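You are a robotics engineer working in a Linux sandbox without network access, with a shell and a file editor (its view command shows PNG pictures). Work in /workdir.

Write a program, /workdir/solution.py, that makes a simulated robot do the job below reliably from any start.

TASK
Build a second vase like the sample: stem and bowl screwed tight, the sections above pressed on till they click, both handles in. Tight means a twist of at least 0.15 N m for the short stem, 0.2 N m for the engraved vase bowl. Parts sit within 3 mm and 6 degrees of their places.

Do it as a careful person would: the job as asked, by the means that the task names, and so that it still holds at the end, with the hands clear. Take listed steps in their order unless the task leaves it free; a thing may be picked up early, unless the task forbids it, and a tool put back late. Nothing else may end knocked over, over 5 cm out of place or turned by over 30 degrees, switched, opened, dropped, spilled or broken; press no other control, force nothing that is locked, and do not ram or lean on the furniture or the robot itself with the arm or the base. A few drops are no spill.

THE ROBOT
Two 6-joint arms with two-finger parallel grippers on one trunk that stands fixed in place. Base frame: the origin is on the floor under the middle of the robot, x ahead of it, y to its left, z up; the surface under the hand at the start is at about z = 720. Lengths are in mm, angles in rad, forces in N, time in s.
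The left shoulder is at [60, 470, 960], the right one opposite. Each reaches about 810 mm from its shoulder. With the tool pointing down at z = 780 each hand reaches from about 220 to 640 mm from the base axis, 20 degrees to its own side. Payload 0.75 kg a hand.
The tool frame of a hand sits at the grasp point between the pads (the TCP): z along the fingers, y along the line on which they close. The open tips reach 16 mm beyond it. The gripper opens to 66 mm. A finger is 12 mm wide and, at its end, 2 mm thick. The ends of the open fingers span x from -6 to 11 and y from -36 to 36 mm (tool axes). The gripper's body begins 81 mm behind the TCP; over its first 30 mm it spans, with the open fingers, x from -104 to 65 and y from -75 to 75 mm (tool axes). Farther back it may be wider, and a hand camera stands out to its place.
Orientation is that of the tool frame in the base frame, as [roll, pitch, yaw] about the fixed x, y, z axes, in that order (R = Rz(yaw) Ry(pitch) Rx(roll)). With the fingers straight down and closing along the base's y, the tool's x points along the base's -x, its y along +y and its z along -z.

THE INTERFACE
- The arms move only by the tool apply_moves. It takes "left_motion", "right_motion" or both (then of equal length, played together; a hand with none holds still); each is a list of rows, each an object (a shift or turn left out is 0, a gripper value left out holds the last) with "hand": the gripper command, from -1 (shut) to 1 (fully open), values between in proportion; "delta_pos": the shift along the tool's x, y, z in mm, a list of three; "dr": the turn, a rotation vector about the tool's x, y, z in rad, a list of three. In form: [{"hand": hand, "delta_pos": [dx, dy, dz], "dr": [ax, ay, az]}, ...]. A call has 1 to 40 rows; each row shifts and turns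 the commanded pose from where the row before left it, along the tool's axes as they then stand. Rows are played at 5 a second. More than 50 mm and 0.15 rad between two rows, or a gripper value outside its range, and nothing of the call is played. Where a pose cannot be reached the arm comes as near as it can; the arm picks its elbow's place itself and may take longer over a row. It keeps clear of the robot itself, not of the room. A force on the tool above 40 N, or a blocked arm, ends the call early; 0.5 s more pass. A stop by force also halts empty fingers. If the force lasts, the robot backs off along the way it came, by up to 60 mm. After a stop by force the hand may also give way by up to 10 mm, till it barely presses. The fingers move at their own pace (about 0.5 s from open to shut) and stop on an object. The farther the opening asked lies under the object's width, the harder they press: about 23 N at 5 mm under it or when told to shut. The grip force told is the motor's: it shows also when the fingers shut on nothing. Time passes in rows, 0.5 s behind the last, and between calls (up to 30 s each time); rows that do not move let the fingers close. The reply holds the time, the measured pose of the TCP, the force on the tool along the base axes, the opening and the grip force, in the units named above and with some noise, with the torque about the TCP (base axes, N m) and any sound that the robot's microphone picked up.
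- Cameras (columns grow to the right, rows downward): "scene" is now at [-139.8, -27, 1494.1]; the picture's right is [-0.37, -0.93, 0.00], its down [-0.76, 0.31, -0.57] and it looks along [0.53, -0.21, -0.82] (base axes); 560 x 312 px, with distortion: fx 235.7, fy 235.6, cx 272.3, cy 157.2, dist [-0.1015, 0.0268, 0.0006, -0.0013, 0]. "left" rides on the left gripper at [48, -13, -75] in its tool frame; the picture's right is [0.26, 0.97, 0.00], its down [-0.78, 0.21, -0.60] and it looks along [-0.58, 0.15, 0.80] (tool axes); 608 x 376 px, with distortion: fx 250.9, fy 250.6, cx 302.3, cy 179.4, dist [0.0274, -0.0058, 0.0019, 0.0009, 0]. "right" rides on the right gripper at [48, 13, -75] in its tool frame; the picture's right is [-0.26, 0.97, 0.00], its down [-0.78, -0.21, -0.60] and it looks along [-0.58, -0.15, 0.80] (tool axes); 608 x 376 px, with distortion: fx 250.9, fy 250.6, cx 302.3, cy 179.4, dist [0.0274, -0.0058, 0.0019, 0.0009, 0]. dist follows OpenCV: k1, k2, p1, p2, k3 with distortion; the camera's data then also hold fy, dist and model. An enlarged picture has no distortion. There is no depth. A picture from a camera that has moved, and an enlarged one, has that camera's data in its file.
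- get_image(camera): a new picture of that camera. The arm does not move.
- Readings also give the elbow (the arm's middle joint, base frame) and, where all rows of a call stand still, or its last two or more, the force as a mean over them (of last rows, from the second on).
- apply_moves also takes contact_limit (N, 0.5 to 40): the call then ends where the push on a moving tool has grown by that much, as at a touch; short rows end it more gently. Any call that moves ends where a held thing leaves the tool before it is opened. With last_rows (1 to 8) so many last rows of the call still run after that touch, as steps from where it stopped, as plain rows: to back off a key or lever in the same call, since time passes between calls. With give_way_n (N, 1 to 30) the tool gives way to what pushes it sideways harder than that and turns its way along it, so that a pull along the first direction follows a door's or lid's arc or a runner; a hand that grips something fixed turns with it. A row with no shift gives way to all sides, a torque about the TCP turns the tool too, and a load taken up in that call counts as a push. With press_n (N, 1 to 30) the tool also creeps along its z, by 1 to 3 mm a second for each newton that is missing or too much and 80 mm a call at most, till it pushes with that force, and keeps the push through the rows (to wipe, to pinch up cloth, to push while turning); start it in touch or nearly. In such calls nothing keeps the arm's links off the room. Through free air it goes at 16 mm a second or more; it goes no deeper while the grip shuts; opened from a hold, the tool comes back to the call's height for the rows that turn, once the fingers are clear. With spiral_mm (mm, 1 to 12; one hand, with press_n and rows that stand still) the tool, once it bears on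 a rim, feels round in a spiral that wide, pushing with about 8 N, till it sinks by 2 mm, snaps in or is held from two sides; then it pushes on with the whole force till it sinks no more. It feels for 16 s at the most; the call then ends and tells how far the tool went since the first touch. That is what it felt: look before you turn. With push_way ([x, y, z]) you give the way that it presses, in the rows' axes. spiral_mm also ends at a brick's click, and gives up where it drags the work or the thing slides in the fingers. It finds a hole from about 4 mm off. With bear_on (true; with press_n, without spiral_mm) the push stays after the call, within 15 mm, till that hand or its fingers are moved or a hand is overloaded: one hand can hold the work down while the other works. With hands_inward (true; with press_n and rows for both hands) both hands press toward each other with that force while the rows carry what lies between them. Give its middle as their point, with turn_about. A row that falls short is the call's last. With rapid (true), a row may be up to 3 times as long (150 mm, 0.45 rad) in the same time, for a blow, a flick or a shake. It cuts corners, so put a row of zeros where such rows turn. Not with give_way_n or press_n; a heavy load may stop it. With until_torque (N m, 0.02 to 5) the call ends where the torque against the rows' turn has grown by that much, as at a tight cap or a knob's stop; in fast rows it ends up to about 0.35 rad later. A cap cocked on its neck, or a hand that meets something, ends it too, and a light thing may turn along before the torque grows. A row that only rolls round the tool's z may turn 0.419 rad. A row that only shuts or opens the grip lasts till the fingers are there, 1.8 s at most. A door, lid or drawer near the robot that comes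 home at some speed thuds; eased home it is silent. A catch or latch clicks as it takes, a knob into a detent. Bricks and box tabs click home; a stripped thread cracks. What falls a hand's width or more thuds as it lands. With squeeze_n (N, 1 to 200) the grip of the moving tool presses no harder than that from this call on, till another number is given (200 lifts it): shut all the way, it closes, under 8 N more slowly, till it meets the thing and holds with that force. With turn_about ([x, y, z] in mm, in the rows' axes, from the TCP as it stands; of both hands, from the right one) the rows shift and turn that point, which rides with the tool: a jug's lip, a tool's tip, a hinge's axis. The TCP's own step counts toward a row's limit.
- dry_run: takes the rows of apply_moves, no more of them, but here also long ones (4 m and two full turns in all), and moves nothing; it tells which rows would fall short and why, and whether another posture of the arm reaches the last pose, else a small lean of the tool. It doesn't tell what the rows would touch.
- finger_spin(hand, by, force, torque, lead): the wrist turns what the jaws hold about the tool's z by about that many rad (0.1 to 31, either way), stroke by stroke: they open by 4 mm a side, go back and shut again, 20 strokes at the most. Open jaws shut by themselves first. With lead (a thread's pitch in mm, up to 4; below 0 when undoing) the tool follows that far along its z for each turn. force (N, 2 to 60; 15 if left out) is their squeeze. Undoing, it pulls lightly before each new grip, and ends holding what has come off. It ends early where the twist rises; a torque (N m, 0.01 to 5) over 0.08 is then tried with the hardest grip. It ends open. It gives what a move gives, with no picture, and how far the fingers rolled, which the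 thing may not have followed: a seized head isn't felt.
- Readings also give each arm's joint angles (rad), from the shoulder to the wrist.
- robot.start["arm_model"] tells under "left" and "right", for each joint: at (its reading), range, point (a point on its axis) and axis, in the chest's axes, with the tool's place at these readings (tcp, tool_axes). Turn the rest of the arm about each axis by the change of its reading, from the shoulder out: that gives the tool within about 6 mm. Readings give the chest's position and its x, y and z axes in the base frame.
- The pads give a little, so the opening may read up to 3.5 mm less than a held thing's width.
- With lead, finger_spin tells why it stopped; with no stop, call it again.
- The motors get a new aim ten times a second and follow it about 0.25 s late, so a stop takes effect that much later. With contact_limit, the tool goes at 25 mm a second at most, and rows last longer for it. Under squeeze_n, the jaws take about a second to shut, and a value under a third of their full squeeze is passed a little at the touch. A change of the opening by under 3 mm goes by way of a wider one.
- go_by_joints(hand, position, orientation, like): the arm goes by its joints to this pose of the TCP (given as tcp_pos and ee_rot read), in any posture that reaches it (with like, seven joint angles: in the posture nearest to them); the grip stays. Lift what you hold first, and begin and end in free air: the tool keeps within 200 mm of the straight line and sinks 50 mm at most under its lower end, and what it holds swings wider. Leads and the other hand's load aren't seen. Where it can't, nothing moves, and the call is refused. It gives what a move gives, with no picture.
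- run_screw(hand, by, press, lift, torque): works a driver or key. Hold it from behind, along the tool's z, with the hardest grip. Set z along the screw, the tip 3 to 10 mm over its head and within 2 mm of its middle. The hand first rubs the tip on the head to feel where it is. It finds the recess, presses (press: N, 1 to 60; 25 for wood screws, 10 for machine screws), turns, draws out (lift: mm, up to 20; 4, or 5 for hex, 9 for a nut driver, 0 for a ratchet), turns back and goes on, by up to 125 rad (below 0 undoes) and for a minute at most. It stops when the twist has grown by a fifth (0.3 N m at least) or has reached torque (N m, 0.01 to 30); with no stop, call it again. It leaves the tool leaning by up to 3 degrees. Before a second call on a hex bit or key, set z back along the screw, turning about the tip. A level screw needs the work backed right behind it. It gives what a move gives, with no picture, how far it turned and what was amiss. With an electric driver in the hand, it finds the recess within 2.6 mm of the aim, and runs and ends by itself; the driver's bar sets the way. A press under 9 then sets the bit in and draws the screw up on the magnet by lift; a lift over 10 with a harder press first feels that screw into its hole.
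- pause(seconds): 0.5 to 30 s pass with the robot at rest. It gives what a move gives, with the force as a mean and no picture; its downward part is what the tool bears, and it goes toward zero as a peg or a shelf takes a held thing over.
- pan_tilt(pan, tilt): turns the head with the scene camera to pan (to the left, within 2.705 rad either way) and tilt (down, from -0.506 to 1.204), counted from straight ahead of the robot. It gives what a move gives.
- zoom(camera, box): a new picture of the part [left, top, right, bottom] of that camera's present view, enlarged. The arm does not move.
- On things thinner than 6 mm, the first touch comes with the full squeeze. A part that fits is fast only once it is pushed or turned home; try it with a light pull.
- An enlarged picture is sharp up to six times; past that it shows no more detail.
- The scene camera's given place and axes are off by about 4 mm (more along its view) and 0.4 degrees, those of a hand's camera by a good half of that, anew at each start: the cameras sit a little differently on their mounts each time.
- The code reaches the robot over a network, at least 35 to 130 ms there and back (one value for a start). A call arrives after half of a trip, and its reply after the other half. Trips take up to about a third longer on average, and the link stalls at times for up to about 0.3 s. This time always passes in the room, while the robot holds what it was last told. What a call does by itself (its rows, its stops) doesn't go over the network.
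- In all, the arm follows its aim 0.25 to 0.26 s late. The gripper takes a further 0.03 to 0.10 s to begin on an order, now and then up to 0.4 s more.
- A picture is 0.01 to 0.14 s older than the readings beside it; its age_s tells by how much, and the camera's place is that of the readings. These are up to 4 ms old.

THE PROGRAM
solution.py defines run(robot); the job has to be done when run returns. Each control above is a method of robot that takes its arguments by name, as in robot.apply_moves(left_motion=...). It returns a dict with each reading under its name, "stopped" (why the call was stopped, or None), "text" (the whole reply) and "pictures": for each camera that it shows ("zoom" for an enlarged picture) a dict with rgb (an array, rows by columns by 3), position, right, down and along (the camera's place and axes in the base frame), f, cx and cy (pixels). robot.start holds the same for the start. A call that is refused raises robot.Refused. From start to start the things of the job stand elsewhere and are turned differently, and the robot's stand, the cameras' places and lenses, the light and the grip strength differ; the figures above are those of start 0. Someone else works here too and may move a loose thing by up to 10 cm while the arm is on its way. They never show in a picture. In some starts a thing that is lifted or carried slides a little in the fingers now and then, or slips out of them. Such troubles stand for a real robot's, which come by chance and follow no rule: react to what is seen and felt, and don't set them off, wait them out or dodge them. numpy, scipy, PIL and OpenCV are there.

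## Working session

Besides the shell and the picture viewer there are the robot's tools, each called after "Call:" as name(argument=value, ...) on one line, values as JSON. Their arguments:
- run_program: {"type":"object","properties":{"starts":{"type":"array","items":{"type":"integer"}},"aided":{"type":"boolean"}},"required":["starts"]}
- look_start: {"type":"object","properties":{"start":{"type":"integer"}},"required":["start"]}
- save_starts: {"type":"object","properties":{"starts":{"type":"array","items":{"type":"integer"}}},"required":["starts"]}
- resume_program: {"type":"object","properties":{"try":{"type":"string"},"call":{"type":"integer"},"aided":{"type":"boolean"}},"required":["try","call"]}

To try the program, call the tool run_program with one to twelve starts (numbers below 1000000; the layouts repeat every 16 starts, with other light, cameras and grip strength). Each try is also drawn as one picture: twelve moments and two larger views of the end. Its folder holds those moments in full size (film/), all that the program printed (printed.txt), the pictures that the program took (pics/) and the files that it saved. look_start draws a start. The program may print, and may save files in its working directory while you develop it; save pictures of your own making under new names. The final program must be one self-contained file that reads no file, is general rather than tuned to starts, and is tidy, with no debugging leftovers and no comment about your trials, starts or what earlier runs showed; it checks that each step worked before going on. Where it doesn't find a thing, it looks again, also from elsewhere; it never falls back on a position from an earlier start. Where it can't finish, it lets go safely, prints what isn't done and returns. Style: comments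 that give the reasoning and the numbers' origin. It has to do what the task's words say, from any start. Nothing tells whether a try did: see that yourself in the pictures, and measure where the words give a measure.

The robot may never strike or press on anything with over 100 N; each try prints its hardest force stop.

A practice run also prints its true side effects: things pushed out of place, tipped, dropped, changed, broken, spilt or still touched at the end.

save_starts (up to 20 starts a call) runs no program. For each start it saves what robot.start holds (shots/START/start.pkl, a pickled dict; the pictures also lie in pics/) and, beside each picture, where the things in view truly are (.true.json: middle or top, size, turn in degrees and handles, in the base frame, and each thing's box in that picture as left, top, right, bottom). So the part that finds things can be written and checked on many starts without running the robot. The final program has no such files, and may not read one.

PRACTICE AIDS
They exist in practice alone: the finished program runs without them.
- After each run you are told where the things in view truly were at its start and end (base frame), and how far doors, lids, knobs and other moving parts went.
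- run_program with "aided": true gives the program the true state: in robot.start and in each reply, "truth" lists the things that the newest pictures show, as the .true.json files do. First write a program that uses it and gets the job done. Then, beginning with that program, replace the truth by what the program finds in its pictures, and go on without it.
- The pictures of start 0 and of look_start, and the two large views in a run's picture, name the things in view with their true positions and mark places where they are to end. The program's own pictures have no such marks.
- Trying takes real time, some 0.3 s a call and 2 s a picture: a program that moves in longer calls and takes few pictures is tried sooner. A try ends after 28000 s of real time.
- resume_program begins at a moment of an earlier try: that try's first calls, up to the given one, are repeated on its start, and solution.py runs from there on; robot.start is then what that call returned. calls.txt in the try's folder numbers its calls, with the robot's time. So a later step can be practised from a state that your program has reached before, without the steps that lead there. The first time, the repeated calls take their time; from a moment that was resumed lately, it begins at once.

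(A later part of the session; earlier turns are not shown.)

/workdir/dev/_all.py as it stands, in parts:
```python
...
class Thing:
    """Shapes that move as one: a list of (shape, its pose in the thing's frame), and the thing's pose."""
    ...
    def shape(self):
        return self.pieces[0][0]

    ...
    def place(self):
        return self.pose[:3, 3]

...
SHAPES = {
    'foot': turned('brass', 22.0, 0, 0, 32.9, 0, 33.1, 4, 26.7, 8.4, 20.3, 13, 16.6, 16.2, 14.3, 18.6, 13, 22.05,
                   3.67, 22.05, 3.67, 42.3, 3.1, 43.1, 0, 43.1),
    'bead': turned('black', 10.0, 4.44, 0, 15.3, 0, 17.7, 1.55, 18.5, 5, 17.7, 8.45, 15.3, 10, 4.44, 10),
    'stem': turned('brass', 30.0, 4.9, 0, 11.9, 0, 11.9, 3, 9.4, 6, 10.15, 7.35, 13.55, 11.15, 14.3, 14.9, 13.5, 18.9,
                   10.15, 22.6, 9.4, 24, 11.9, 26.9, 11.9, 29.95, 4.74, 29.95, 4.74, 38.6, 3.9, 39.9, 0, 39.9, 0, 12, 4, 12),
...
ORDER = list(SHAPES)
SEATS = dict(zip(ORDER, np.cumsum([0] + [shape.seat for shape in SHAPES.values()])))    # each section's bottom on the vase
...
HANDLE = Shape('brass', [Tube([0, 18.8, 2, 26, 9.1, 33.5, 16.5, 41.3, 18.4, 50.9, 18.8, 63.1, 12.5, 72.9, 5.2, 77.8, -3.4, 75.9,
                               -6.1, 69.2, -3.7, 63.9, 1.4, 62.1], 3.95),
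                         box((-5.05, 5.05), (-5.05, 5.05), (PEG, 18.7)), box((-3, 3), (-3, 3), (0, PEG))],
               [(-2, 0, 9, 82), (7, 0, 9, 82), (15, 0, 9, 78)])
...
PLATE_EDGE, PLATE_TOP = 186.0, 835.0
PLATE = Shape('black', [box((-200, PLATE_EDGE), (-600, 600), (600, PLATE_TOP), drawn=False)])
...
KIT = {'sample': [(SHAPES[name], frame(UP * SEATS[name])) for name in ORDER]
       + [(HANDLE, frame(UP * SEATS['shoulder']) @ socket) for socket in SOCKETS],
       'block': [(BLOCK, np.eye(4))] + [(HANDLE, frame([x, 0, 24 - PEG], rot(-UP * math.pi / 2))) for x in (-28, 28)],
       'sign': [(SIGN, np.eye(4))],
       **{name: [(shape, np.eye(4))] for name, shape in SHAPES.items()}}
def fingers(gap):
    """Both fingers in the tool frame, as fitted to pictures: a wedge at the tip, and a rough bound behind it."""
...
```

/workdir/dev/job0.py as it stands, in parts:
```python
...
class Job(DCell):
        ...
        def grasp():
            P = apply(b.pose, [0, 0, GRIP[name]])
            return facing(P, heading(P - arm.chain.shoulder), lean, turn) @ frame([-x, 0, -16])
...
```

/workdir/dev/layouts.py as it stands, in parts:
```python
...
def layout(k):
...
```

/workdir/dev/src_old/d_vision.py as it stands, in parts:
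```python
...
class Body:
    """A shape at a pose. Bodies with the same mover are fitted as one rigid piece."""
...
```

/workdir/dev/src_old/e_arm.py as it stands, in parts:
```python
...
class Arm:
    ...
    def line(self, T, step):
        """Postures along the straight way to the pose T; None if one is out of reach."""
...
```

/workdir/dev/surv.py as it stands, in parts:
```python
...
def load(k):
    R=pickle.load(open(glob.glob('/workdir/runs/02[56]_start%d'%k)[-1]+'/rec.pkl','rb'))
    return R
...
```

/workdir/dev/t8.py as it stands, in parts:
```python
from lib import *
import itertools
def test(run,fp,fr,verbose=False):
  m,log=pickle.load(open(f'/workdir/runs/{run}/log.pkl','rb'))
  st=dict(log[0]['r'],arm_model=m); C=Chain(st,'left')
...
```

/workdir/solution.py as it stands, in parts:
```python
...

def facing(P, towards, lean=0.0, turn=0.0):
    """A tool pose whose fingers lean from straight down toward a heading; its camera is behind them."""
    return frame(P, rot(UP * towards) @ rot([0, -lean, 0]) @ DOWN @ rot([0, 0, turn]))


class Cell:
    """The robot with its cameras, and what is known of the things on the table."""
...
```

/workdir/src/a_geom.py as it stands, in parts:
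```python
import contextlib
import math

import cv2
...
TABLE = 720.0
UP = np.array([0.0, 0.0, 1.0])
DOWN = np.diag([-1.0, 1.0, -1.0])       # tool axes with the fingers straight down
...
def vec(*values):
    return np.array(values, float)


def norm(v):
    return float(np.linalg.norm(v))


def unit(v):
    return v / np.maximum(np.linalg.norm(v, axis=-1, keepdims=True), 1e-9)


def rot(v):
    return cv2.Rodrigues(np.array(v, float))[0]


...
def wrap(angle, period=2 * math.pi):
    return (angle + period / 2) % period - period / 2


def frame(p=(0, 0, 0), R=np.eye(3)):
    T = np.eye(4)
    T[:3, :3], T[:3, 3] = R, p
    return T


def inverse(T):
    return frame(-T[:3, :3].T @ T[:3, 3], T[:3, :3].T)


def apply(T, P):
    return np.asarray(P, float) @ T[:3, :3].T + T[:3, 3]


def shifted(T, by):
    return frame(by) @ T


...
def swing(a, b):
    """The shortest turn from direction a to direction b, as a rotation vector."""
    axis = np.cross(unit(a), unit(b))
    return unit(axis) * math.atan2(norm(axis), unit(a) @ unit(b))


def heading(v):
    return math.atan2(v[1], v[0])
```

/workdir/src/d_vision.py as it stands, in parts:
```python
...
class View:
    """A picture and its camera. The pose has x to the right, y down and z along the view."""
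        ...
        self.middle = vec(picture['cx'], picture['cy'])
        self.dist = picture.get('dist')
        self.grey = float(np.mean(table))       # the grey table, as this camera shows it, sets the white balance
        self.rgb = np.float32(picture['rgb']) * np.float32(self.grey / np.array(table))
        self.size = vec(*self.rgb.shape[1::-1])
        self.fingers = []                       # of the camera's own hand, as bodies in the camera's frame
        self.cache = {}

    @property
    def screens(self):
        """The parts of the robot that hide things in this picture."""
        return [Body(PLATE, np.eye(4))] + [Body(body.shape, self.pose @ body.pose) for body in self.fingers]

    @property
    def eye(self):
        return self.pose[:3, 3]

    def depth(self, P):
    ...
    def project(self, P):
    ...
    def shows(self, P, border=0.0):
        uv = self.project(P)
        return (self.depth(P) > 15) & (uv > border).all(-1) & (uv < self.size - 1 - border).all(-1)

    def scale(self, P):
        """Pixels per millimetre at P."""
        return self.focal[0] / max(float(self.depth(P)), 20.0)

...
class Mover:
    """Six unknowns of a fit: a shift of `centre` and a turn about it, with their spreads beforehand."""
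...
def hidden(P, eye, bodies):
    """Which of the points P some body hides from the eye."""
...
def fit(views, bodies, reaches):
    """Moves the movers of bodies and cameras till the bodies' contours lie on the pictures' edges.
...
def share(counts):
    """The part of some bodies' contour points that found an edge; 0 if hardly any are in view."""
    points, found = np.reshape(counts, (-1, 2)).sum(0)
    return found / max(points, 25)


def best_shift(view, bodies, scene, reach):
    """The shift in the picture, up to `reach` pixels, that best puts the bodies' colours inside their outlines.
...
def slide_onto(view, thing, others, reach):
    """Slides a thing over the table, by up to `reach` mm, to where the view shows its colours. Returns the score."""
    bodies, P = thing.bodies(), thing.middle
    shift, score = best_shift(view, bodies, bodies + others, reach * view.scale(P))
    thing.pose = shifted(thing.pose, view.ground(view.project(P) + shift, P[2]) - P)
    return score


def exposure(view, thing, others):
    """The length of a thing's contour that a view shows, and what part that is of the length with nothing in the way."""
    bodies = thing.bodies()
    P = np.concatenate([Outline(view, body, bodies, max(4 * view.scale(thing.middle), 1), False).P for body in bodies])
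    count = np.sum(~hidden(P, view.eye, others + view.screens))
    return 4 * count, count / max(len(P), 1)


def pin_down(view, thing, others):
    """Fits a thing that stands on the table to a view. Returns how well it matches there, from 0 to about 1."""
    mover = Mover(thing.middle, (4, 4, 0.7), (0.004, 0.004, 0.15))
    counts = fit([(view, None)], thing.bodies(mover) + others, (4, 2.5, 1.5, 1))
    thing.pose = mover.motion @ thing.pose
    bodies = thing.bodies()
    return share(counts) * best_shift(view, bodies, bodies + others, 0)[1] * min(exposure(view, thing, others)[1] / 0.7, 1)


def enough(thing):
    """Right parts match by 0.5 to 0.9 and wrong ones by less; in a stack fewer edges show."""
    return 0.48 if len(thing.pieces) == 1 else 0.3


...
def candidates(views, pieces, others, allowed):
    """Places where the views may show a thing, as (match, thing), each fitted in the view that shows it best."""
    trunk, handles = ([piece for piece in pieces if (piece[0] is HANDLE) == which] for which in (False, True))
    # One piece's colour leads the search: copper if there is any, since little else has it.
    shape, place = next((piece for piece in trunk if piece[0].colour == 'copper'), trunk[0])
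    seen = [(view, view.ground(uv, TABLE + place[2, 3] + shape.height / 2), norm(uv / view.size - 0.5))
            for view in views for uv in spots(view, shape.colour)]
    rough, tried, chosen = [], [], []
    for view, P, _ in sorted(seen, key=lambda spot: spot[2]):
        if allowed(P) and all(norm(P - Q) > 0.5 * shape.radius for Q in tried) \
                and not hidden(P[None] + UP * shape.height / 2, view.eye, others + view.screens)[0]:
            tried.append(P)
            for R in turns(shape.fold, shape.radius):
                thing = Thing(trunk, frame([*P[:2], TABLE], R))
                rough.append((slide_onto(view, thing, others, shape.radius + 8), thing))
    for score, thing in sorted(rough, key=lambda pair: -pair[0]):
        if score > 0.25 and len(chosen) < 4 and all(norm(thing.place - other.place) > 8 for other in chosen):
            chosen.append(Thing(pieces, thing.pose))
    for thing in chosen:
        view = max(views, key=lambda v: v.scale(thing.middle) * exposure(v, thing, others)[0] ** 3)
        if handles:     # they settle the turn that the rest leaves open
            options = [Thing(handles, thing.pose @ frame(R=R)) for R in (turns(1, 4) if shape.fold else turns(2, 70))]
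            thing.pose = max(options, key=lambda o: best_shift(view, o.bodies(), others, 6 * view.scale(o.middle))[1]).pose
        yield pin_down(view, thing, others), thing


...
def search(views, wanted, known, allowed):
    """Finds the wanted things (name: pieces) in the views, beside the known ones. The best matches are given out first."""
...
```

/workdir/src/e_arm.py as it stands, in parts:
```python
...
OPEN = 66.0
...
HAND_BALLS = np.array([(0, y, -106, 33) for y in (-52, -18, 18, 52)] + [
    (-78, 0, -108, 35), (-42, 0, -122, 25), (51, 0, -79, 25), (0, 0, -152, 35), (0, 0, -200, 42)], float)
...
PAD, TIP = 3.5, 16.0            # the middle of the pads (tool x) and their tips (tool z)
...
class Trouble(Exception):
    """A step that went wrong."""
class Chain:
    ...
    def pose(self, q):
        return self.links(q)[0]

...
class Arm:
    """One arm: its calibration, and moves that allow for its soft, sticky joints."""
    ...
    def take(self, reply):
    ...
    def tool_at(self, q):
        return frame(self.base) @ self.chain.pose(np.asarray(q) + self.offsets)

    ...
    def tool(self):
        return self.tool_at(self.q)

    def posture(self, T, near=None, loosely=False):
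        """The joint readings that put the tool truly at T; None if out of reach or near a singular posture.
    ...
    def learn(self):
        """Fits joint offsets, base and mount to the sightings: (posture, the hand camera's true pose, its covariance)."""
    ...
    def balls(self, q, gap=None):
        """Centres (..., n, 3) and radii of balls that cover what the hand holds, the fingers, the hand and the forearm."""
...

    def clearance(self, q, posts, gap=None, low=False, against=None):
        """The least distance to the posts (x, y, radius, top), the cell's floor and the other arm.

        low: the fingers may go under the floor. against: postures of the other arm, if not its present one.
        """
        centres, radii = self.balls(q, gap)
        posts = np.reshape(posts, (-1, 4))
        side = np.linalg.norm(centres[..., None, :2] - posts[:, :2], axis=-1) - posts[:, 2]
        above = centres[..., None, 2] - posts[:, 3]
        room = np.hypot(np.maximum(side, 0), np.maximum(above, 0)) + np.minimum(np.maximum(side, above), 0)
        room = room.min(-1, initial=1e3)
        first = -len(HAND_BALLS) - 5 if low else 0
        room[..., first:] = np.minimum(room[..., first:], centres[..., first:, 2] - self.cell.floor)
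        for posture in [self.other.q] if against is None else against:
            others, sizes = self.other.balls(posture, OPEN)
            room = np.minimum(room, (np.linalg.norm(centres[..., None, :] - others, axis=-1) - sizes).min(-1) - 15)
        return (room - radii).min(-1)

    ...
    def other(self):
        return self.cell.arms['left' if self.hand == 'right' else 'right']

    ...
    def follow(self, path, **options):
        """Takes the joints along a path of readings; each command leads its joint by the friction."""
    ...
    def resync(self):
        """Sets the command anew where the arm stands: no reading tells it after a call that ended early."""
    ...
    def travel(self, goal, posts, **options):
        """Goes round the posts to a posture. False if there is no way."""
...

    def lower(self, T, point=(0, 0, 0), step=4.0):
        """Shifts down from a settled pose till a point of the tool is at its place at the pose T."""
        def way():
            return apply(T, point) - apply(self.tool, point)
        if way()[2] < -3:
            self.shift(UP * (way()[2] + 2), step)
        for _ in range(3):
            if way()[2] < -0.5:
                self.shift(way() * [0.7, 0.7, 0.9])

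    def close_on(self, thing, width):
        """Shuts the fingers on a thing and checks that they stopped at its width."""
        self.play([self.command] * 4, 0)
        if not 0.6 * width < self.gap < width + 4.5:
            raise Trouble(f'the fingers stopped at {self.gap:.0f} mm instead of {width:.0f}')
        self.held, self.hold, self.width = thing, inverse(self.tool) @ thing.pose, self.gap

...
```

```bash
cd /workdir; python3 - <<'EOF'
p='src/e_arm.py'; s=open(p).read()
i=s.index("    def clearance(self"); j=s.index("    @property\n    def other")
s=s[:i]+'''    def room(self, q, posts, gap=None, low=False):
        """The least distance to the posts (x, y, radius, top) and to the cell's floor, under which the fingers may go if `low`."""
        centres, radii = self.balls(q, gap)
        posts = np.reshape(posts, (-1, 4))
        side = np.linalg.norm(centres[..., None, :2] - posts[:, :2], axis=-1) - posts[:, 2]
        above = centres[..., None, 2] - posts[:, 3]
        room = (np.hypot(np.maximum(side, 0), np.maximum(above, 0)) + np.minimum(np.maximum(side, above), 0)).min(-1)
        first = -len(HAND_BALLS) - 5 if low else 0
        room[..., first:] = np.minimum(room[..., first:], centres[..., first:, 2] - self.cell.floor)
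        return (room - radii).min(-1)

    def apart(self, q, others):
        """The least distance to the other arm in its postures, less 15 mm for the doubt in both."""
        (centres, radii), (far, sizes) = self.balls(q), self.other.balls(np.reshape(others, (-1, 6)), OPEN)
        distance = np.linalg.norm(centres[..., None, None, :] - far, axis=-1) - sizes
        return (distance.min((-1, -2)) - radii).min(-1) - 15

    def clearance(self, q, posts):
        return np.minimum(self.room(q, posts), self.apart(q, self.other.q))

'''+s[j:]
i=s.index("    def lower(self"); j=s.index("    def close_on")
s=s[:i]+'''    def lower(self, by, stride):
        """Shifts straight down from a settled pose, `stride` mm to a call, and checks that nothing is in the way."""
        goal = self.tool[2, 3] - by
        for _ in range(int(by / stride) + 3):
            before = self.tool[2, 3]
            if before - goal < 0.6:
                return
            step = min(stride, 0.9 * (before - goal))
            self.shift(-UP * step, stride / 4)
            if before - self.tool[2, 3] < step - 3.5:
                raise Trouble(f'something is in the way of the {self.hand} hand')

'''+s[j:]
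open(p,'w').write(s)
EOF
cat > src/f_cell.py <<'EOF'


# ---------------------------------------------------------------- the cell

WALL = 1e5      # a post this wide is a straight wall


class Cell:
    """The robot with its cameras, and what is known of the things on the table."""

    def __init__(self, robot):
        self.robot, self.arms, self.heard = robot, {}, ''
        self.lenses = {name: View(picture) for name, picture in robot.start['pictures'].items()}
        self.greys = {}                 # the table's colour in each camera
        self.head_error = np.eye(4)     # takes the head camera's told pose to its true one
        self.things = {}                # name: Thing. The new vase is the foot with more and more pieces.
        self.missing = dict(KIT)        # name: pieces, of what has yet to be found
        self.random = np.random.default_rng(0)
        for hand in ('left', 'right'):
            self.arms[hand] = Arm(self, hand)
        self.left, self.right = self.arms.values()

    def call(self, name, **options):
        reply = getattr(self.robot, name)(**options)
        if 'left_tcp_pos' in reply:
            for arm in self.arms.values():
                arm.take(reply)
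        self.heard += ''.join(line for line in reply['text'].splitlines() if 'heard' in line)
        return reply

    def look(self, camera, at=None, span=30.0):
        """A picture; with `at`, enlarged so that it reaches about `span` mm above and below that point."""
        lens, arm = self.lenses[camera], self.arms.get(camera)
        if arm is not None:
            lens.pose = arm.tool @ arm.mount
        if at is None:
            picture = self.call('get_image', camera=camera)['pictures'][camera]
        else:
            half = np.clip(span * lens.scale(at) / lens.size[1], 1 / 12, 1 / 2) * lens.size
            middle = np.clip(lens.project(at), half, lens.size - half)
            corners = [int(round(v)) for v in (*(middle - half), *(middle + half))]
            picture = self.call('zoom', camera=camera, box=corners)['pictures']['zoom']
        if camera not in self.greys:    # each camera's first picture shows mostly table at its top
            self.greys[camera] = np.median(np.float32(picture['rgb'])[:120].reshape(-1, 3), axis=0)
        view = View(picture, None, self.greys[camera])
        view.pose = lens.pose = self.head_error @ view.pose if arm is None else lens.pose
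        if arm is not None:
            view.fingers = [Body(fingers(arm.gap), inverse(arm.mount))]
        return view

    # -- what stands where

    def standing(self, *but):
        return [thing for name, thing in self.things.items()
                if name not in but and all(thing is not arm.held for arm in self.arms.values())]

    def scenery(self, *but):
        return [body for thing in self.standing(*but) for body in thing.bodies(drawn=False)]

    def posts(self, *but):
        """What the arms keep clear of: the things, the robot's plate, and the unknown tools behind the kit."""
        back = max((thing.place[0] for thing in self.things.values()), default=WALL) + 170
        return [(PLATE_EDGE - WALL, 0, WALL, PLATE_TOP), (back + WALL, 0, WALL, TABLE + 150)] + [
            post for thing in self.standing(*but) for post in thing.posts()]

    @property
    def floor(self):
        """Hands stay above low clutter, and above anything that has not been found."""
        return TABLE + max([30] + [place[2, 3] + shape.height for pieces in self.missing.values() for shape, place in pieces])

    def in_reach(self, P):
        return P[0] > PLATE_EDGE and min(norm((P - arm.chain.shoulder)[:2]) for arm in self.arms.values()) < 780

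    # -- going places

    def park(self, arm):
        """Takes the arm up and to its own side, out of the head's view of the table."""
        side = np.sign(arm.chain.shoulder[1])
        q = arm.posture(facing([280, 500 * side, 1080], 0.13 * side, 0.1))
        return np.abs(q - arm.q).max() < 0.05 or arm.travel(q, self.posts())

    def go(self, arm, T, then=(), **options):
        """Takes the tool to the pose T. The other arm gives way if it stands there or at the poses that follow."""
        postures = [arm.posture(pose, loosely=True) for pose in (T, *then)]
        if any(q is None for q in postures):
            raise Trouble(f'the {arm.hand} arm cannot reach its place')
        if arm.apart(np.array(postures), arm.other.q).min() < 10 or not arm.travel(postures[0], self.posts(), **options):
            if not (self.park(arm.other) and arm.travel(postures[0], self.posts(), **options)):
                raise Trouble(f'the {arm.hand} arm finds no way')

    def visit(self, arm, targets, turn=None, lean=None):
        """Takes the hand to where its camera sees the most of some points on the table. False if there is no such place."""
        choices, posts, plate = [], self.posts(), [Body(PLATE, np.eye(4))]
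        for _ in range(90):
            P = self.random.choice(targets) + self.random.normal(0, 90, 3)
            P[2] = self.floor + self.random.uniform(100, 190)
            T = facing(P, heading(P - arm.chain.shoulder), self.random.uniform(-0.2, 0.7) if lean is None else lean,
                       self.random.uniform(-2.5, 2.5) if turn is None else turn)
            q = arm.posture(T)
            if q is not None and q[2] < 2.4 and arm.clearance(q, posts) > 45:
                eye = apply(T, arm.mount[:3, 3])
                seen = (unit(targets - eye) @ T[:3, :3] @ unit(vec(-0.4, 0, 0.9)) > 0.92) & ~hidden(targets, eye, plate)
                choices.append((np.sum(seen / np.linalg.norm(targets - eye, axis=1)), q))
        choices.sort(key=lambda choice: -choice[0])
        return any(worth > 0 and arm.travel(q, posts) for worth, q in choices[:3])

    def watch(self, arm, P, busy):
        """Puts the arm's camera where it sees P from the side, clear of the other arm's postures `busy`."""
        posts, scenery = self.posts(), self.scenery('foot') + [Body(PLATE, np.eye(4))]
        ray = unit(vec(-0.42, 0.1 * np.sign(arm.chain.shoulder[1]), 0.9))     # passes between the open fingers
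        points = P + np.array([(x, y, z) for x, y in ((15, 0), (-15, 0), (0, 15), (0, -15)) for z in (-15, 0, 15)])

        def cost(q):
            if q is None or q[2] > 2.5 or arm.room(q, posts, OPEN) < 15 or arm.apart(q, busy) < 25:
                return math.inf
            T = arm.tool_at(q)
            eye = apply(T, arm.mount[:3, 3])
            askew = norm(swing(P - eye, T[:3, :3] @ ray))
            return norm(P - eye) / 100 + 2 * abs(unit(eye - P)[2] - 0.15) + 4 * hidden(points, eye, scenery).mean() + 15 * askew ** 2

        choices = []
        for aside, slope, far in itertools.product((0, -0.2, 0.2, -0.4, 0.4), (0.15, 0.3, 0.45, 0.6), (240, 270, 300, 340, 390)):
            T = facing([0, 0, 0], heading(P - arm.chain.shoulder) + aside, math.pi / 2 - slope - 0.44)
            q = arm.posture(shifted(T, P - apply(T, arm.mount[:3, 3] + far * ray)))
            choices.append((cost(q) + 0.5 * abs(aside), q))
        choices.sort(key=lambda choice: choice[0])
        if choices[0][0] < math.inf and cost(arm.q) < choices[0][0] + 0.5:
            return True
        return any(price < math.inf and arm.apart(q, arm.other.q) > 10 and arm.travel(q, posts, opening=OPEN)
                   for price, q in choices[:6])

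    # -- finding things

    def overview(self):
        """Enlarged pictures from the head, of all the table that the arms can reach."""
        for arm in self.arms.values():
            self.park(arm)
        return [self.look('scene', vec(x, y, TABLE + 20), 150) for y in (380, 60, -260) for x in (330, 560)]

    def seek(self, views):
        """Looks for the missing things in some views. True if nothing that matters is missing any more."""
        for name, thing in search(views, self.missing, self.standing(), self.in_reach).items():
            self.things[name] = thing
            del self.missing[name]
        return set(self.missing) <= {'sign'}

    def confirm(self, name, views):
        """Fits a thing anew in the view that shows it best. If it is not there, it is missing from now on."""
        thing, others = self.things[name], self.scenery(name)
        view = best_view(views, thing, others)
        slide_onto(view, thing, others, 9)
        if pin_down(view, thing, others) < 0.8 * enough(thing):
            self.missing[name] = self.things.pop(name).pieces
        return name in self.things

    def tour(self, views):
        """Looks for what is missing with the hands' cameras, first where the given views could not see."""
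        points = np.array([(x, y, TABLE + 10) for x in range(200, 760, 40) for y in range(-480, 680, 40)], float)
        points = points[[self.in_reach(P) for P in points]]
        seen = np.any([view.shows(points) & ~hidden(points, view.eye, self.scenery() + view.screens) for view in views], axis=0)
        middle = np.mean([thing.place for thing in self.things.values()] or points, axis=0)
        points = points[np.argsort(np.linalg.norm(points - middle, axis=1) - 400 * ~seen)]
        for _ in range(16):
            arm = min(self.arms.values(), key=lambda a: norm(points[0] - a.chain.shoulder))
            near = np.linalg.norm(points - points[0], axis=1) < 70
            self.park(arm.other)
            if self.visit(arm, points[near]):
                view = self.look(arm.hand)
                if self.seek([view]):
                    return
                near = view.shows(points, 40) & (view.depth(points) < 330) & ~hidden(points, view.eye, self.scenery() + view.screens)
            points = points[1:][~near[1:]]
            if len(points) == 0:
                break
        raise Trouble('cannot find: ' + ', '.join(self.missing))

    def review(self):
        """Checks from the head that everything stands where it is thought to, and finds what doesn't."""
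        views = self.overview()
        for name, thing in list(self.things.items()):
            others = self.scenery(name)
            if thing in self.standing() and exposure(best_view(views, thing, others), thing, others)[1] > 0.8:
                self.confirm(name, views)
        if not self.seek(views):
            self.tour(views)

    def survey(self):
        """Finds everything, and where the hands and their cameras truly are."""
        for arm in self.arms.values():
            arm.resync()
        self.call('pan_tilt', pan=0.05, tilt=0.9)
        self.lenses['scene'] = View(self.call('get_image', camera='scene')['pictures']['scene'])
        views = self.overview()
        self.seek(views)
        if len(self.things) < 4:
            raise Trouble('the head does not see the kit')
        views += self.calibrate(views)
        if not self.seek(views):
            self.tour(views)

    # -- calibration

    def find_mount(self, arm, view):
        """The camera's place on the hand, from where it sees the open fingers."""
        view.pose, view.fingers = arm.first_mount, []
        # Here the world is the tool frame; the plate of the base frame lies far outside the picture.
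        fit([(view, Mover(view.eye, 2.5, 0.003))], [Body(fingers(arm.gap), np.eye(4))], (5, 4, 3, 2, 1.5, 1, 0.7))
        arm.mount = arm.first_mount = view.pose
        view.pose, view.fingers = arm.tool @ arm.mount, [Body(fingers(arm.gap), inverse(arm.mount))]

    def resect(self, view, reaches):
        """Fits a camera's pose to the things. Returns its covariance, or None if too few edges agree."""
        camera = Mover(view.eye, 10, 0.05)
        counts = fit([(view, camera)], [body for thing in self.standing() for body in thing.bodies()], reaches)
        return camera.cov if share(counts) > 0.4 and counts[:, 1].sum() > 80 else None

    def sight(self, arm, view):
        """Finds the hand camera's true pose in a view; the readings may be off by several degrees."""
        bodies, expected, best = [body for thing in self.standing() for body in thing.bodies()], view.pose, (-1, None)
        for roll in np.radians(np.arange(-8, 9, 2) if not arm.sightings else (-2, 0, 2)):
            view.pose = expected @ frame(R=rot([0, 0, roll]))
            shift, score = best_shift(view, bodies, bodies, 39 if len(arm.sightings) < 3 else 19)
            if score > best[0]:
                best = score, view.pose @ frame(R=rot([shift[1] / 280, -shift[0] / 280, 0]))
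        view.pose = best[1]
        return self.resect(view, (10, 7, 5, 3, 2, 1.5))

    def calibrate(self, overview):
        """Sights the things from postures that differ in every joint, then fits things and cameras together."""
        places, shots = np.array([thing.place + 10 * UP for thing in self.standing('sign')]), []
        for arm in self.arms.values():
            for k, (turn, lean) in enumerate(((0, 0.1), (1.2, 0.0), (-1.2, 0.3), (0, 0.5), (0.6, -0.1), (-0.6, 0.1)) * 2):
                if len(arm.sightings) < 6 and self.visit(arm, places, turn, lean):
                    view = self.look(arm.hand)
                    if not arm.sightings:
                        self.find_mount(arm, view)
                    cov = self.sight(arm, view)
                    if cov is not None:
                        shots.append((arm, arm.q, view))
                        arm.sightings.append((arm.q, view.pose, cov))
                        arm.learn()
            if len(arm.sightings) < 3:
                raise Trouble(f'the {arm.hand} camera does not recognise the kit')
            self.park(arm)
        head = Mover(overview[0].eye, 6, 0.01)
        movers = {thing: Mover(thing.middle, (8, 8, 0.01), (0, 0, 0.1)) for thing in self.standing()}
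        fit([(view, head) for view in overview] + [(view, Mover(view.eye, 10, 0.05)) for _, _, view in shots],
            [body for thing, mover in movers.items() for body in thing.bodies(mover)], (3, 2, 1.2))
        self.head_error = head.motion
        for thing, mover in movers.items():
            thing.pose = mover.motion @ thing.pose
        for arm in self.arms.values():
            refitted = [(q, view, self.resect(view, (1.2,))) for whose, q, view in shots if whose is arm]
            arm.sightings = [(q, view.pose, cov) for q, view, cov in refitted if cov is not None]
            arm.learn()
        return [view for _, _, view in shots]
EOF
python3 - <<'EOF'
p='/workdir/src/a_geom.py'; s=open(p).read()
s=s.replace("import math\n","import itertools\nimport math\n")
s+='''

def facing(P, towards, lean=0.0, turn=0.0):
    """A tool pose whose fingers lean from straight down toward a heading; its camera is behind them."""
    return frame(P, rot(UP * towards) @ rot([0, -lean, 0]) @ DOWN @ rot([0, 0, turn]))
'''
open(p,'w').write(s)
p='/workdir/src/d_vision.py'; s=open(p).read()
s=s.replace('''def pin_down(''','''def best_view(views, thing, others):
    return max(views, key=lambda view: view.scale(thing.middle) * exposure(view, thing, others)[0] ** 3)


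def pin_down(''')
s=s.replace("view = max(views, key=lambda v: v.scale(thing.middle) * exposure(v, thing, others)[0] ** 3)\n        if handles","view = best_view(views, thing, others)\n        if handles")
s=s.replace("(4, 4, 0.7), (0.004, 0.004, 0.15)","(4, 4, 1), (0.004, 0.004, 0.15)")
open(p,'w').write(s)
EOF
cat > src/g_plan.py <<'EOF'


# ---------------------------------------------------------------- choosing grasps and places

# Where the pads meet each part: height on the part, distance behind the fingertips, the gap they then
# read and the opening to come with. They hold the widest ring, and the foot by its stud.
GRIPS = {'foot': (32, 6, 7.0, 36), 'bead': (5.5, 2, 35.3, 58), 'stem': (15, 4.5, 26.7, 52), 'bowl': (45, 5, 56.6, OPEN),
         'band': (8, 4, 58.0, OPEN), 'shoulder': (7, 3.5, 57.4, OPEN), 'collar': (7.5, 3.5, 30.7, 54),
         'neck': (14, 4, 22.9, 48), 'knop': (12, 5, 28.8, 54), 'mouth': (44, 7, 52.1, OPEN), 'handle': (77.5, 6.5, 7.3, 32)}


def pinch(P, towards, lean, depth):
    """The tool's pose when the middles of the pads, `depth` behind their tips, meet at P."""
    return facing(P, towards, lean) @ frame([-PAD, 0, depth - TIP])


def holds(name):
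    """The ways to hold a part, as (cost, the tool's pose in the part's frame). The fingers close level."""
    height, depth, _, _ = GRIPS[name]
    if name == 'handle':    # flat on the top of its bow, leaning so that the hand will clear the vase's mouth
        return [(3 * abs(lean - 0.52), pinch([6, 0, height], math.pi, lean, depth)) for lean in (0.52, 0.42, 0.65, 0.8)]
    headings = [a for a in np.arange(24) * math.pi / 12 if name != 'shoulder' or abs(wrap(a, math.pi)) < 0.55]     # off the lugs
    return [(2 * abs(lean) + 0.3 * (lean < 0), pinch([0, 0, height], towards, lean, depth))
            for towards in headings for lean in (0, 0.15, 0.3, 0.45, 0.6, -0.2, -0.4, -0.6)]


def headroom(name):
    """How far above its grip the fingertips pass over a part."""
    return (HANDLE if name == 'handle' else SHAPES[name]).height - GRIPS[name][0] + GRIPS[name][1] + 5


def all_round(T, count=24):
    return [(0.0, T @ frame(R=rot(UP * 2 * math.pi * k / count))) for k in range(count)]


class Planner(Cell):
    """Chooses the arm, the grasp and the place for each move."""

    @property
    def vase(self):
        return self.things['foot']

    @staticmethod
    def postures(arm, poses):
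        """The arm's postures for a series of tool poses; None if it can't take one."""
        found = []
        for T in poses:
            found.append(arm.posture(T, found[-1] if found else None))
            if found[-1] is None:
                return None
        return np.array(found)

    @staticmethod
    def strain(arm, postures, posts, gap):
        """How awkward series of postures are: close to things, nearly stretched, or with the wrist turned far."""
        room = arm.room(postures, posts, gap, low=True).min(-1)
        bend, swivel, roll = postures[..., 2].min(-1), np.abs(postures[..., 0, 3]), np.abs(postures[..., 0, 5])
        cost = np.maximum(16 - room, 0) / 6 + 3 * np.maximum(0.8 - bend, 0) + 0.5 * swivel + 0.15 * roll
        return np.where(room > 1, cost, math.inf)

    def reachable(self, name, thing):
        """For each arm the holds that it can reach: (arm, costs, holds, postures at the part, over it and before that)."""
        options = []
        for arm in self.arms.values():
            series = [(cost, hold, self.postures(arm, self.approach(name, thing.pose @ hold))) for cost, hold in holds(name)]
            series = [entry for entry in series if entry[2] is not None]
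            if series:
                options.append((arm, *map(np.array, zip(*series))))
        return options

    @staticmethod
    def approach(name, T):
        over = shifted(T, UP * headroom(name))
        return T, over, over @ frame([0, 0, -32])

    def grasps(self, name, options, posts):
        """The grasps among the options that are clear of the posts, as (cost, arm, hold), the easiest first."""
        found = [(cost, arm, hold) for arm, costs, poses, postures in options
                 for cost, hold in zip(costs + self.strain(arm, postures, posts, GRIPS[name][3]), poses) if cost < math.inf]
        return sorted(found, key=lambda grasp: grasp[0])

    def best_goal(self, name, arm, hold, goals):
        """Of the goals (cost, pose of the part), the easiest one to reach with a hold: (cost, pose, postures)."""
        posts, best = self.posts(name, 'foot'), (math.inf, None, None)
        for cost, goal in goals:
            postures = self.postures(arm, [goal @ hold, shifted(goal @ hold, UP * 45)]) if cost < best[0] else None
            if postures is not None:
                cost = cost + float(self.strain(arm, postures, posts, GRIPS[name][3]))
                best = (cost, goal, postures) if cost < best[0] else best
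        return best

    def plan(self, name, grasps, goals):
        """The easiest of the grasps that also reaches one of the goals: (cost, arm, hold)."""
        best, tried = (math.inf, None, None), collections.Counter()
        for cost, arm, hold in grasps:
            kind = arm, round(hold[2, 0], 2)        # grasps of the same lean reach much the same goals
            tried[kind] += 1
            if cost < best[0] and tried[kind] <= 2:
                cost += self.best_goal(name, arm, hold, goals)[0]
                best = (cost, arm, hold) if cost < best[0] else best
        return best

    def goals(self, name):
        """The poses in which a part may sit on the vase, each with a cost."""
        seat = self.vase.pose @ frame(UP * SEATS[name])
        if name == 'shoulder':      # best with a lug toward the arm that brings the handles
            towards = heading(self.right.chain.shoulder - self.vase.place) - heading(seat[:3, 0])
            return [(2 * abs(wrap(k * math.pi / 12, math.pi)), T) for k, (_, T) in enumerate(all_round(seat @ frame(R=rot(UP * towards))))]
        if name == 'mouth':         # on the sample a petal points along the lugs
            return all_round(seat @ frame(R=self.piece('shoulder')[:3, :3]), 8)
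        return all_round(seat)

    def piece(self, name):
        """A section's pose in the vase's frame."""
        return next(place for shape, place in self.vase.pieces if shape is SHAPES[name])

    def free_places(self, name, room):
        """Places on the table for a part, with some mm of room all round it; among the kit, where the table is known to be."""
        posts = np.array([post for thing in self.standing(name) for post in thing.posts()])
        known = np.array([post for thing in self.things.values() for post in thing.posts()] + self.vacated)
        radius = (HANDLE if name == 'handle' else SHAPES[name]).radius
        front, back = max((known[:, 0] - known[:, 2]).min() + radius + 20, PLATE_EDGE + 95), known[:, 0].max()
        places = np.array([(x, y, TABLE) for x in np.arange(front, back, 15) for y in np.arange(-400, 600, 15)])
        gaps = np.linalg.norm(places[:, None, :2] - posts[:, :2], axis=-1) - posts[:, 2] - radius
        near = np.linalg.norm(places[:, None, :2] - known[:, :2], axis=-1).min(1) < 150
        # Tall things also have to leave room for the hand.
        return places[near & (gaps > room + np.clip(posts[:, 3] - TABLE - 60, 0, 110)).all(1)]

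    def choose_site(self):
        """Where to build: in easy reach of both arms, and so that the growing vase stands in the way of no grasp."""
        foot, left, right = self.vase, self.left.chain.shoulder, self.right.chain.shoulder
        places = self.free_places('foot', 22)
        stay = np.linalg.norm(places - foot.place, axis=1).min() < 12
        places = np.vstack([foot.place, places]) if stay else places
        to_left, to_right = (np.linalg.norm((places - shoulder)[:, :2], axis=1) for shoulder in (left, right))
        # Beyond 500 mm the left hand can't stand upright over the mouth, beyond 690 the right can't bring a handle.
        price = (np.maximum(to_left - 460, 0) + np.maximum(to_right - 640, 0) + 4 * np.maximum(to_left - 495, 0)
                 + 4 * np.maximum(to_right - 685, 0)) / 40
        price[0] -= 0.6 * stay
        options = {name: self.reachable(name, self.things[name]) for name in ORDER}
        lifts = self.grasps('foot', options['foot'], self.posts('foot'))
        sites = []
        for k in np.argsort(price)[:150]:
            cost = price[k]
            for count, name in enumerate(ORDER[1:], 1):
                tower = Thing(KIT['sample'][:count], frame(places[k])).posts()
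                # The vase wanders by a centimetre or two while it is screwed.
                tower = [(x, y, radius + 12, top) for x, y, radius, top in tower]
                grasps = self.grasps(name, options[name], self.posts(*ORDER[:count + 1]) + tower)
                cost += grasps[0][0] if grasps else 20
            sites.append((cost, k))
        for _, k in sorted(sites)[:25]:
            if stay and k == 0 or self.plan('foot', lifts, all_round(frame(places[k])))[0] < math.inf:
                return places[k]
        raise Trouble('there is no place to build')
EOF
sed -i 's/^import contextlib/import collections\nimport contextlib/' src/a_geom.py
python3 - <<'EOF'
p='/workdir/src/f_cell.py'; s=open(p).read()
s=s.replace("        self.random = np.random","        self.vacated = []               # posts of parts that have been taken away: there is table\n        self.random = np.random")
open(p,'w').write(s)
EOF
cat > dev/off.py <<'EOF'
from layouts import *
import time
TN={'block':'handle block','sample':'sample vase','sign':'sample sign'}
class Fake:
    class Refused(Exception): pass
    def __init__(s,k): s.start=pickle.load(open('/workdir/shots/%d/start.pkl'%k,'rb'))
def offline(k,cls=Planner):
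    c=cls(Fake(k)); L=layout(k); c.missing={}
    if 'sample sign' not in L: L['sample sign']=dict(centre=np.array(L['sample vase']['centre'])+[-80,-20,0],yaw=-90)
    for n in KIT:
        t=L[TN.get(n,n)]; c.things[n]=Thing(KIT[n],frame([*t['centre'][:2],TABLE],rot(UP*math.radians(t['yaw']+90*(n=='sign')))))
    for arm in c.arms.values():
        side=np.sign(arm.chain.shoulder[1]); arm.q=arm.posture(facing([280,500*side,1080],0.13*side,0.1))
    return c
def lean(h): return math.asin(h[2,0])
EOF
cat > dev/t21.py <<'EOF'
from off import *
for k in map(int,sys.argv[1:]):
    c=offline(k); t=time.time(); line=[]
    try: site=c.choose_site()
    except Trouble as e: print(k,e); continue
    line.append('%.0fs site %s moved %.0f dl %.0f dr %.0f'%(time.time()-t,site[:2],norm(site-c.vase.place),norm((site-c.left.chain.shoulder)[:2]),norm((site-c.right.chain.shoulder)[:2])))
    for n in ORDER:
        G=c.grasps(n,c.reachable(n,c.things[n]),c.posts(n))
        goals=all_round(frame(site)) if n=='foot' else c.goals(n)
        cost,arm,hold=c.plan(n,G,goals)
        if arm is None: line.append('%s NONE(%d grasps)'%(n,len(G)))
        else: line.append('%s %s%.1f/%.1f'%(n[:4],arm.hand[0],lean(hold),cost))
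        if n=='foot': c.vase.pose=frame(site)
        else: c.vacated+=c.things.pop(n).posts(); c.vase.pieces.append((SHAPES[n],inverse(c.vase.pose)@goals[0][1]))
    B=c.things['block']
    for j in (1,2):
        h=Thing([(HANDLE,np.eye(4))],B.pose@KIT['block'][j][1]); B.pieces=[KIT['block'][0],KIT['block'][3-j]]
        G=c.grasps('handle',c.reachable('handle',h),c.posts())
        line.append('H%d %s'%(j,' '.join('%s%.2f/%.1f'%(a.hand[0],lean(hh),co) for co,a,hh in G[:2])))
    print(k,' | '.join(line),'%.0fs'%(time.time()-t),flush=True)
EOF
cd dev; time (python3 t21.py 0 1 2 3 4 5 6 7 > /tmp/a.txt 2>&1 & python3 t21.py 8 9 10 11 12 13 14 15 > /tmp/b.txt 2>&1; wait); cat /tmp/a.txt /tmp/b.txt
```

```text
0 40s site [398.15 200.  ] moved 223 dl 432 dr 751 | foot l-0.3/0.7 | bead l0.0/0.1 | stem NONE(97 grasps) | bowl NONE(10 grasps) | band l0.0/0.0 | shoulder NONE(0 grasps) | coll l-0.6/3.9 | neck l0.0/0.0 | knop NONE(126 grasps) | mout l-0.1/0.5 | H1 r-0.52/0.6 r-0.42/0.8 | H2  44s
1 47s site [395. 110.] moved 236 dl 492 dr 670 | foot r-0.6/1.8 | bead NONE(0 grasps) | stem l-0.1/0.3 | bowl r-0.6/1.8 | band l0.2/1.0 | shou l0.0/0.4 | coll l-0.1/0.3 | neck l0.4/3.2 | knop r-0.6/4.4 | mout l0.6/4.5 | H1 r-0.52/0.7 r-0.42/0.9 | H2 r-0.52/1.9 r-0.80/2.0 51s
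2 59s site [405.3 110. ] moved 136 dl 499 dr 675 | foot l-0.3/0.6 | bead NONE(110 grasps) | stem l0.0/0.0 | bowl r-0.5/2.5 | band l0.2/0.9 | shou l0.0/0.3 | coll l-0.3/1.8 | neck l0.0/0.0 | knop l0.0/0.1 | mout l0.0/0.4 | H1 r-0.52/0.4 r-0.42/0.5 | H2 r-0.52/0.4 r-0.42/0.6 65s
3 57s site [348.8 155. ] moved 167 dl 427 dr 688 | foot l0.0/0.0 | bead l0.0/0.1 | stem l0.0/0.0 | bowl r-0.6/1.9 | band l0.2/0.9 | shou l0.2/1.1 | coll l0.0/0.0 | neck l-0.3/0.7 | knop l-0.3/1.4 | mout l0.0/0.0 | H1 r-0.42/0.4 | H2 r-0.52/0.4 r-0.42/0.5 63s
4 55s site [380.3  65. ] moved 204 dl 516 dr 624 | foot r-0.3/0.6 | bead r-0.3/0.7 | stem l-0.3/0.7 | bowl r-0.3/0.7 | band l0.0/0.1 | shou l-0.5/1.8 | coll l-0.3/0.7 | neck l0.0/0.3 | knop r-0.5/1.3 | mout l-0.1/0.3 | H1 r-0.52/0.7 r-0.42/0.9 | H2 r-0.42/1.0 r-0.52/2.1 60s
5 70s site [292.15  50.  ] moved 192 dl 480 dr 569 | foot l0.0/0.0 | bead r-0.1/1.1 | stem l0.0/0.1 | bowl l0.0/0.0 | band l0.0/0.1 | shou l0.0/0.2 | coll l0.0/0.0 | neck l0.0/0.0 | knop l0.0/0.0 | mout l0.0/0.0 | H1 r-0.52/0.5 r-0.42/0.7 | H2 r-0.42/1.8 76s
6 48s site [326.  65.] moved 134 dl 484 dr 598 | foot r-0.1/0.3 | bead r0.2/1.3 | stem l0.0/0.1 | bowl r-0.1/0.5 | band r-0.1/0.6 | shou l0.0/0.3 | coll r-0.3/0.7 | neck l0.4/3.4 | knop r-0.5/2.7 | mout l0.0/1.0 | H1 r-0.52/0.8 r-0.42/1.0 | H2 r-0.52/0.9 r-0.42/0.9 55s
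7 56s site [397. 107.] moved 0 dl 495 dr 668 | foot l0.0/0.0 | bead l-0.1/0.3 | stem l0.0/0.5 | bowl l-0.3/0.7 | band l0.0/0.0 | shou l0.0/0.3 | coll l0.0/0.0 | neck l0.2/1.4 | knop l-0.1/0.3 | mout l0.0/0.2 | H1 r-0.52/0.5 r-0.42/0.6 | H2 r-0.42/0.8 r-0.52/1.0 63s
8 62s site [386.8  65. ] moved 103 dl 520 dr 627 | foot l0.0/0.1 | bead l-0.3/1.5 | stem l0.0/0.2 | bowl l0.0/0.0 | band l0.0/0.0 | shou l0.0/0.2 | coll l0.0/0.1 | neck l0.0/0.0 | knop l0.2/3.5 | mout l-0.1/0.4 | H1 r-0.52/0.6 r-0.42/0.8 | H2 r-0.52/0.6 r-0.42/0.7 68s
9 57s site [373.3 200. ] moved 239 dl 414 dr 740 | foot l-0.5/1.4 | bead l0.0/0.2 | stem l0.0/0.1 | bowl NONE(1 grasps) | band l-0.3/0.7 | shou l0.2/0.9 | coll l0.4/1.3 | neck l0.0/0.0 | knop l0.0/0.0 | mout l0.0/0.1 | H1 r-0.52/0.7 r-0.42/0.8 | H2 r-0.52/0.6 r-0.42/0.8 62s
10 82s site [437.  90.] moved 0 dl 535 dr 675 | foot l0.0/0.0 | bead l0.4/1.8 | stem l0.0/0.0 | bowl l-0.3/0.7 | band l0.0/0.1 | shou l0.0/0.2 | coll l0.0/0.1 | neck l0.2/1.1 | knop l-0.1/0.3 | mout l-0.1/0.8 | H1 r-0.52/2.3 r-0.42/2.3 | H2 r-0.52/0.7 r-0.42/0.8 90s
11 47s site [419.15  95.  ] moved 81 dl 519 dr 669 | foot l-0.1/0.3 | bead NONE(35 grasps) | stem l0.0/0.2 | bowl l-0.3/0.6 | band l0.0/0.1 | shou l0.0/0.2 | coll l0.0/0.1 | neck l0.0/0.0 | knop r-0.6/4.3 | mout l0.4/1.9 | H1  | H2  53s
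12 69s site [337.6  95. ] moved 52 dl 467 dr 629 | foot l0.0/0.0 | bead l0.0/0.0 | stem l0.0/0.0 | bowl l0.0/0.0 | band l0.0/0.1 | shou l0.0/0.2 | coll l0.0/0.0 | neck l0.0/0.1 | knop l0.0/0.0 | mout l0.0/0.0 | H1 r-0.42/0.6 | H2 r-0.52/0.5 r-0.42/0.6 76s
13 68s site [401. 155.] moved 206 dl 464 dr 712 | foot l-0.1/0.3 | bead l0.0/0.0 | stem l-0.3/0.6 | bowl l-0.6/1.8 | band l0.0/0.5 | shou l0.0/0.4 | coll l-0.1/0.7 | neck l0.4/3.1 | knop l-0.1/0.4 | mout l0.0/0.1 | H1 r-0.52/0.8 r-0.42/1.0 | H2 r-0.52/0.8 r-0.42/0.9 73s
14 62s site [281. 110.] moved 249 dl 423 dr 621 | foot l-0.3/1.5 | bead l0.4/2.1 | stem l0.0/0.0 | bowl l-0.1/0.3 | band l0.0/0.2 | shou l0.0/1.7 | coll l0.0/0.0 | neck l0.0/0.0 | knop r0.4/3.7 | mout l0.0/0.0 | H1 r-0.52/0.7 r-0.42/0.8 | H2 r-0.42/1.8 68s
15 68s site [416. 110.] moved 29 dl 506 dr 681 | foot l0.0/0.0 | bead l-0.3/0.6 | stem l0.0/0.0 | bowl l-0.3/0.6 | band l-0.3/1.1 | shou l0.0/0.2 | coll l0.4/2.2 | neck l0.0/0.0 | knop l0.0/0.1 | mout l-0.1/0.4 | H1 r-0.52/0.8 r-0.42/0.9 | H2 r-0.52/0.7 r-0.42/0.9 74s
real	9m27.043s
user	13m59.966s
sys	3m2.732s
```

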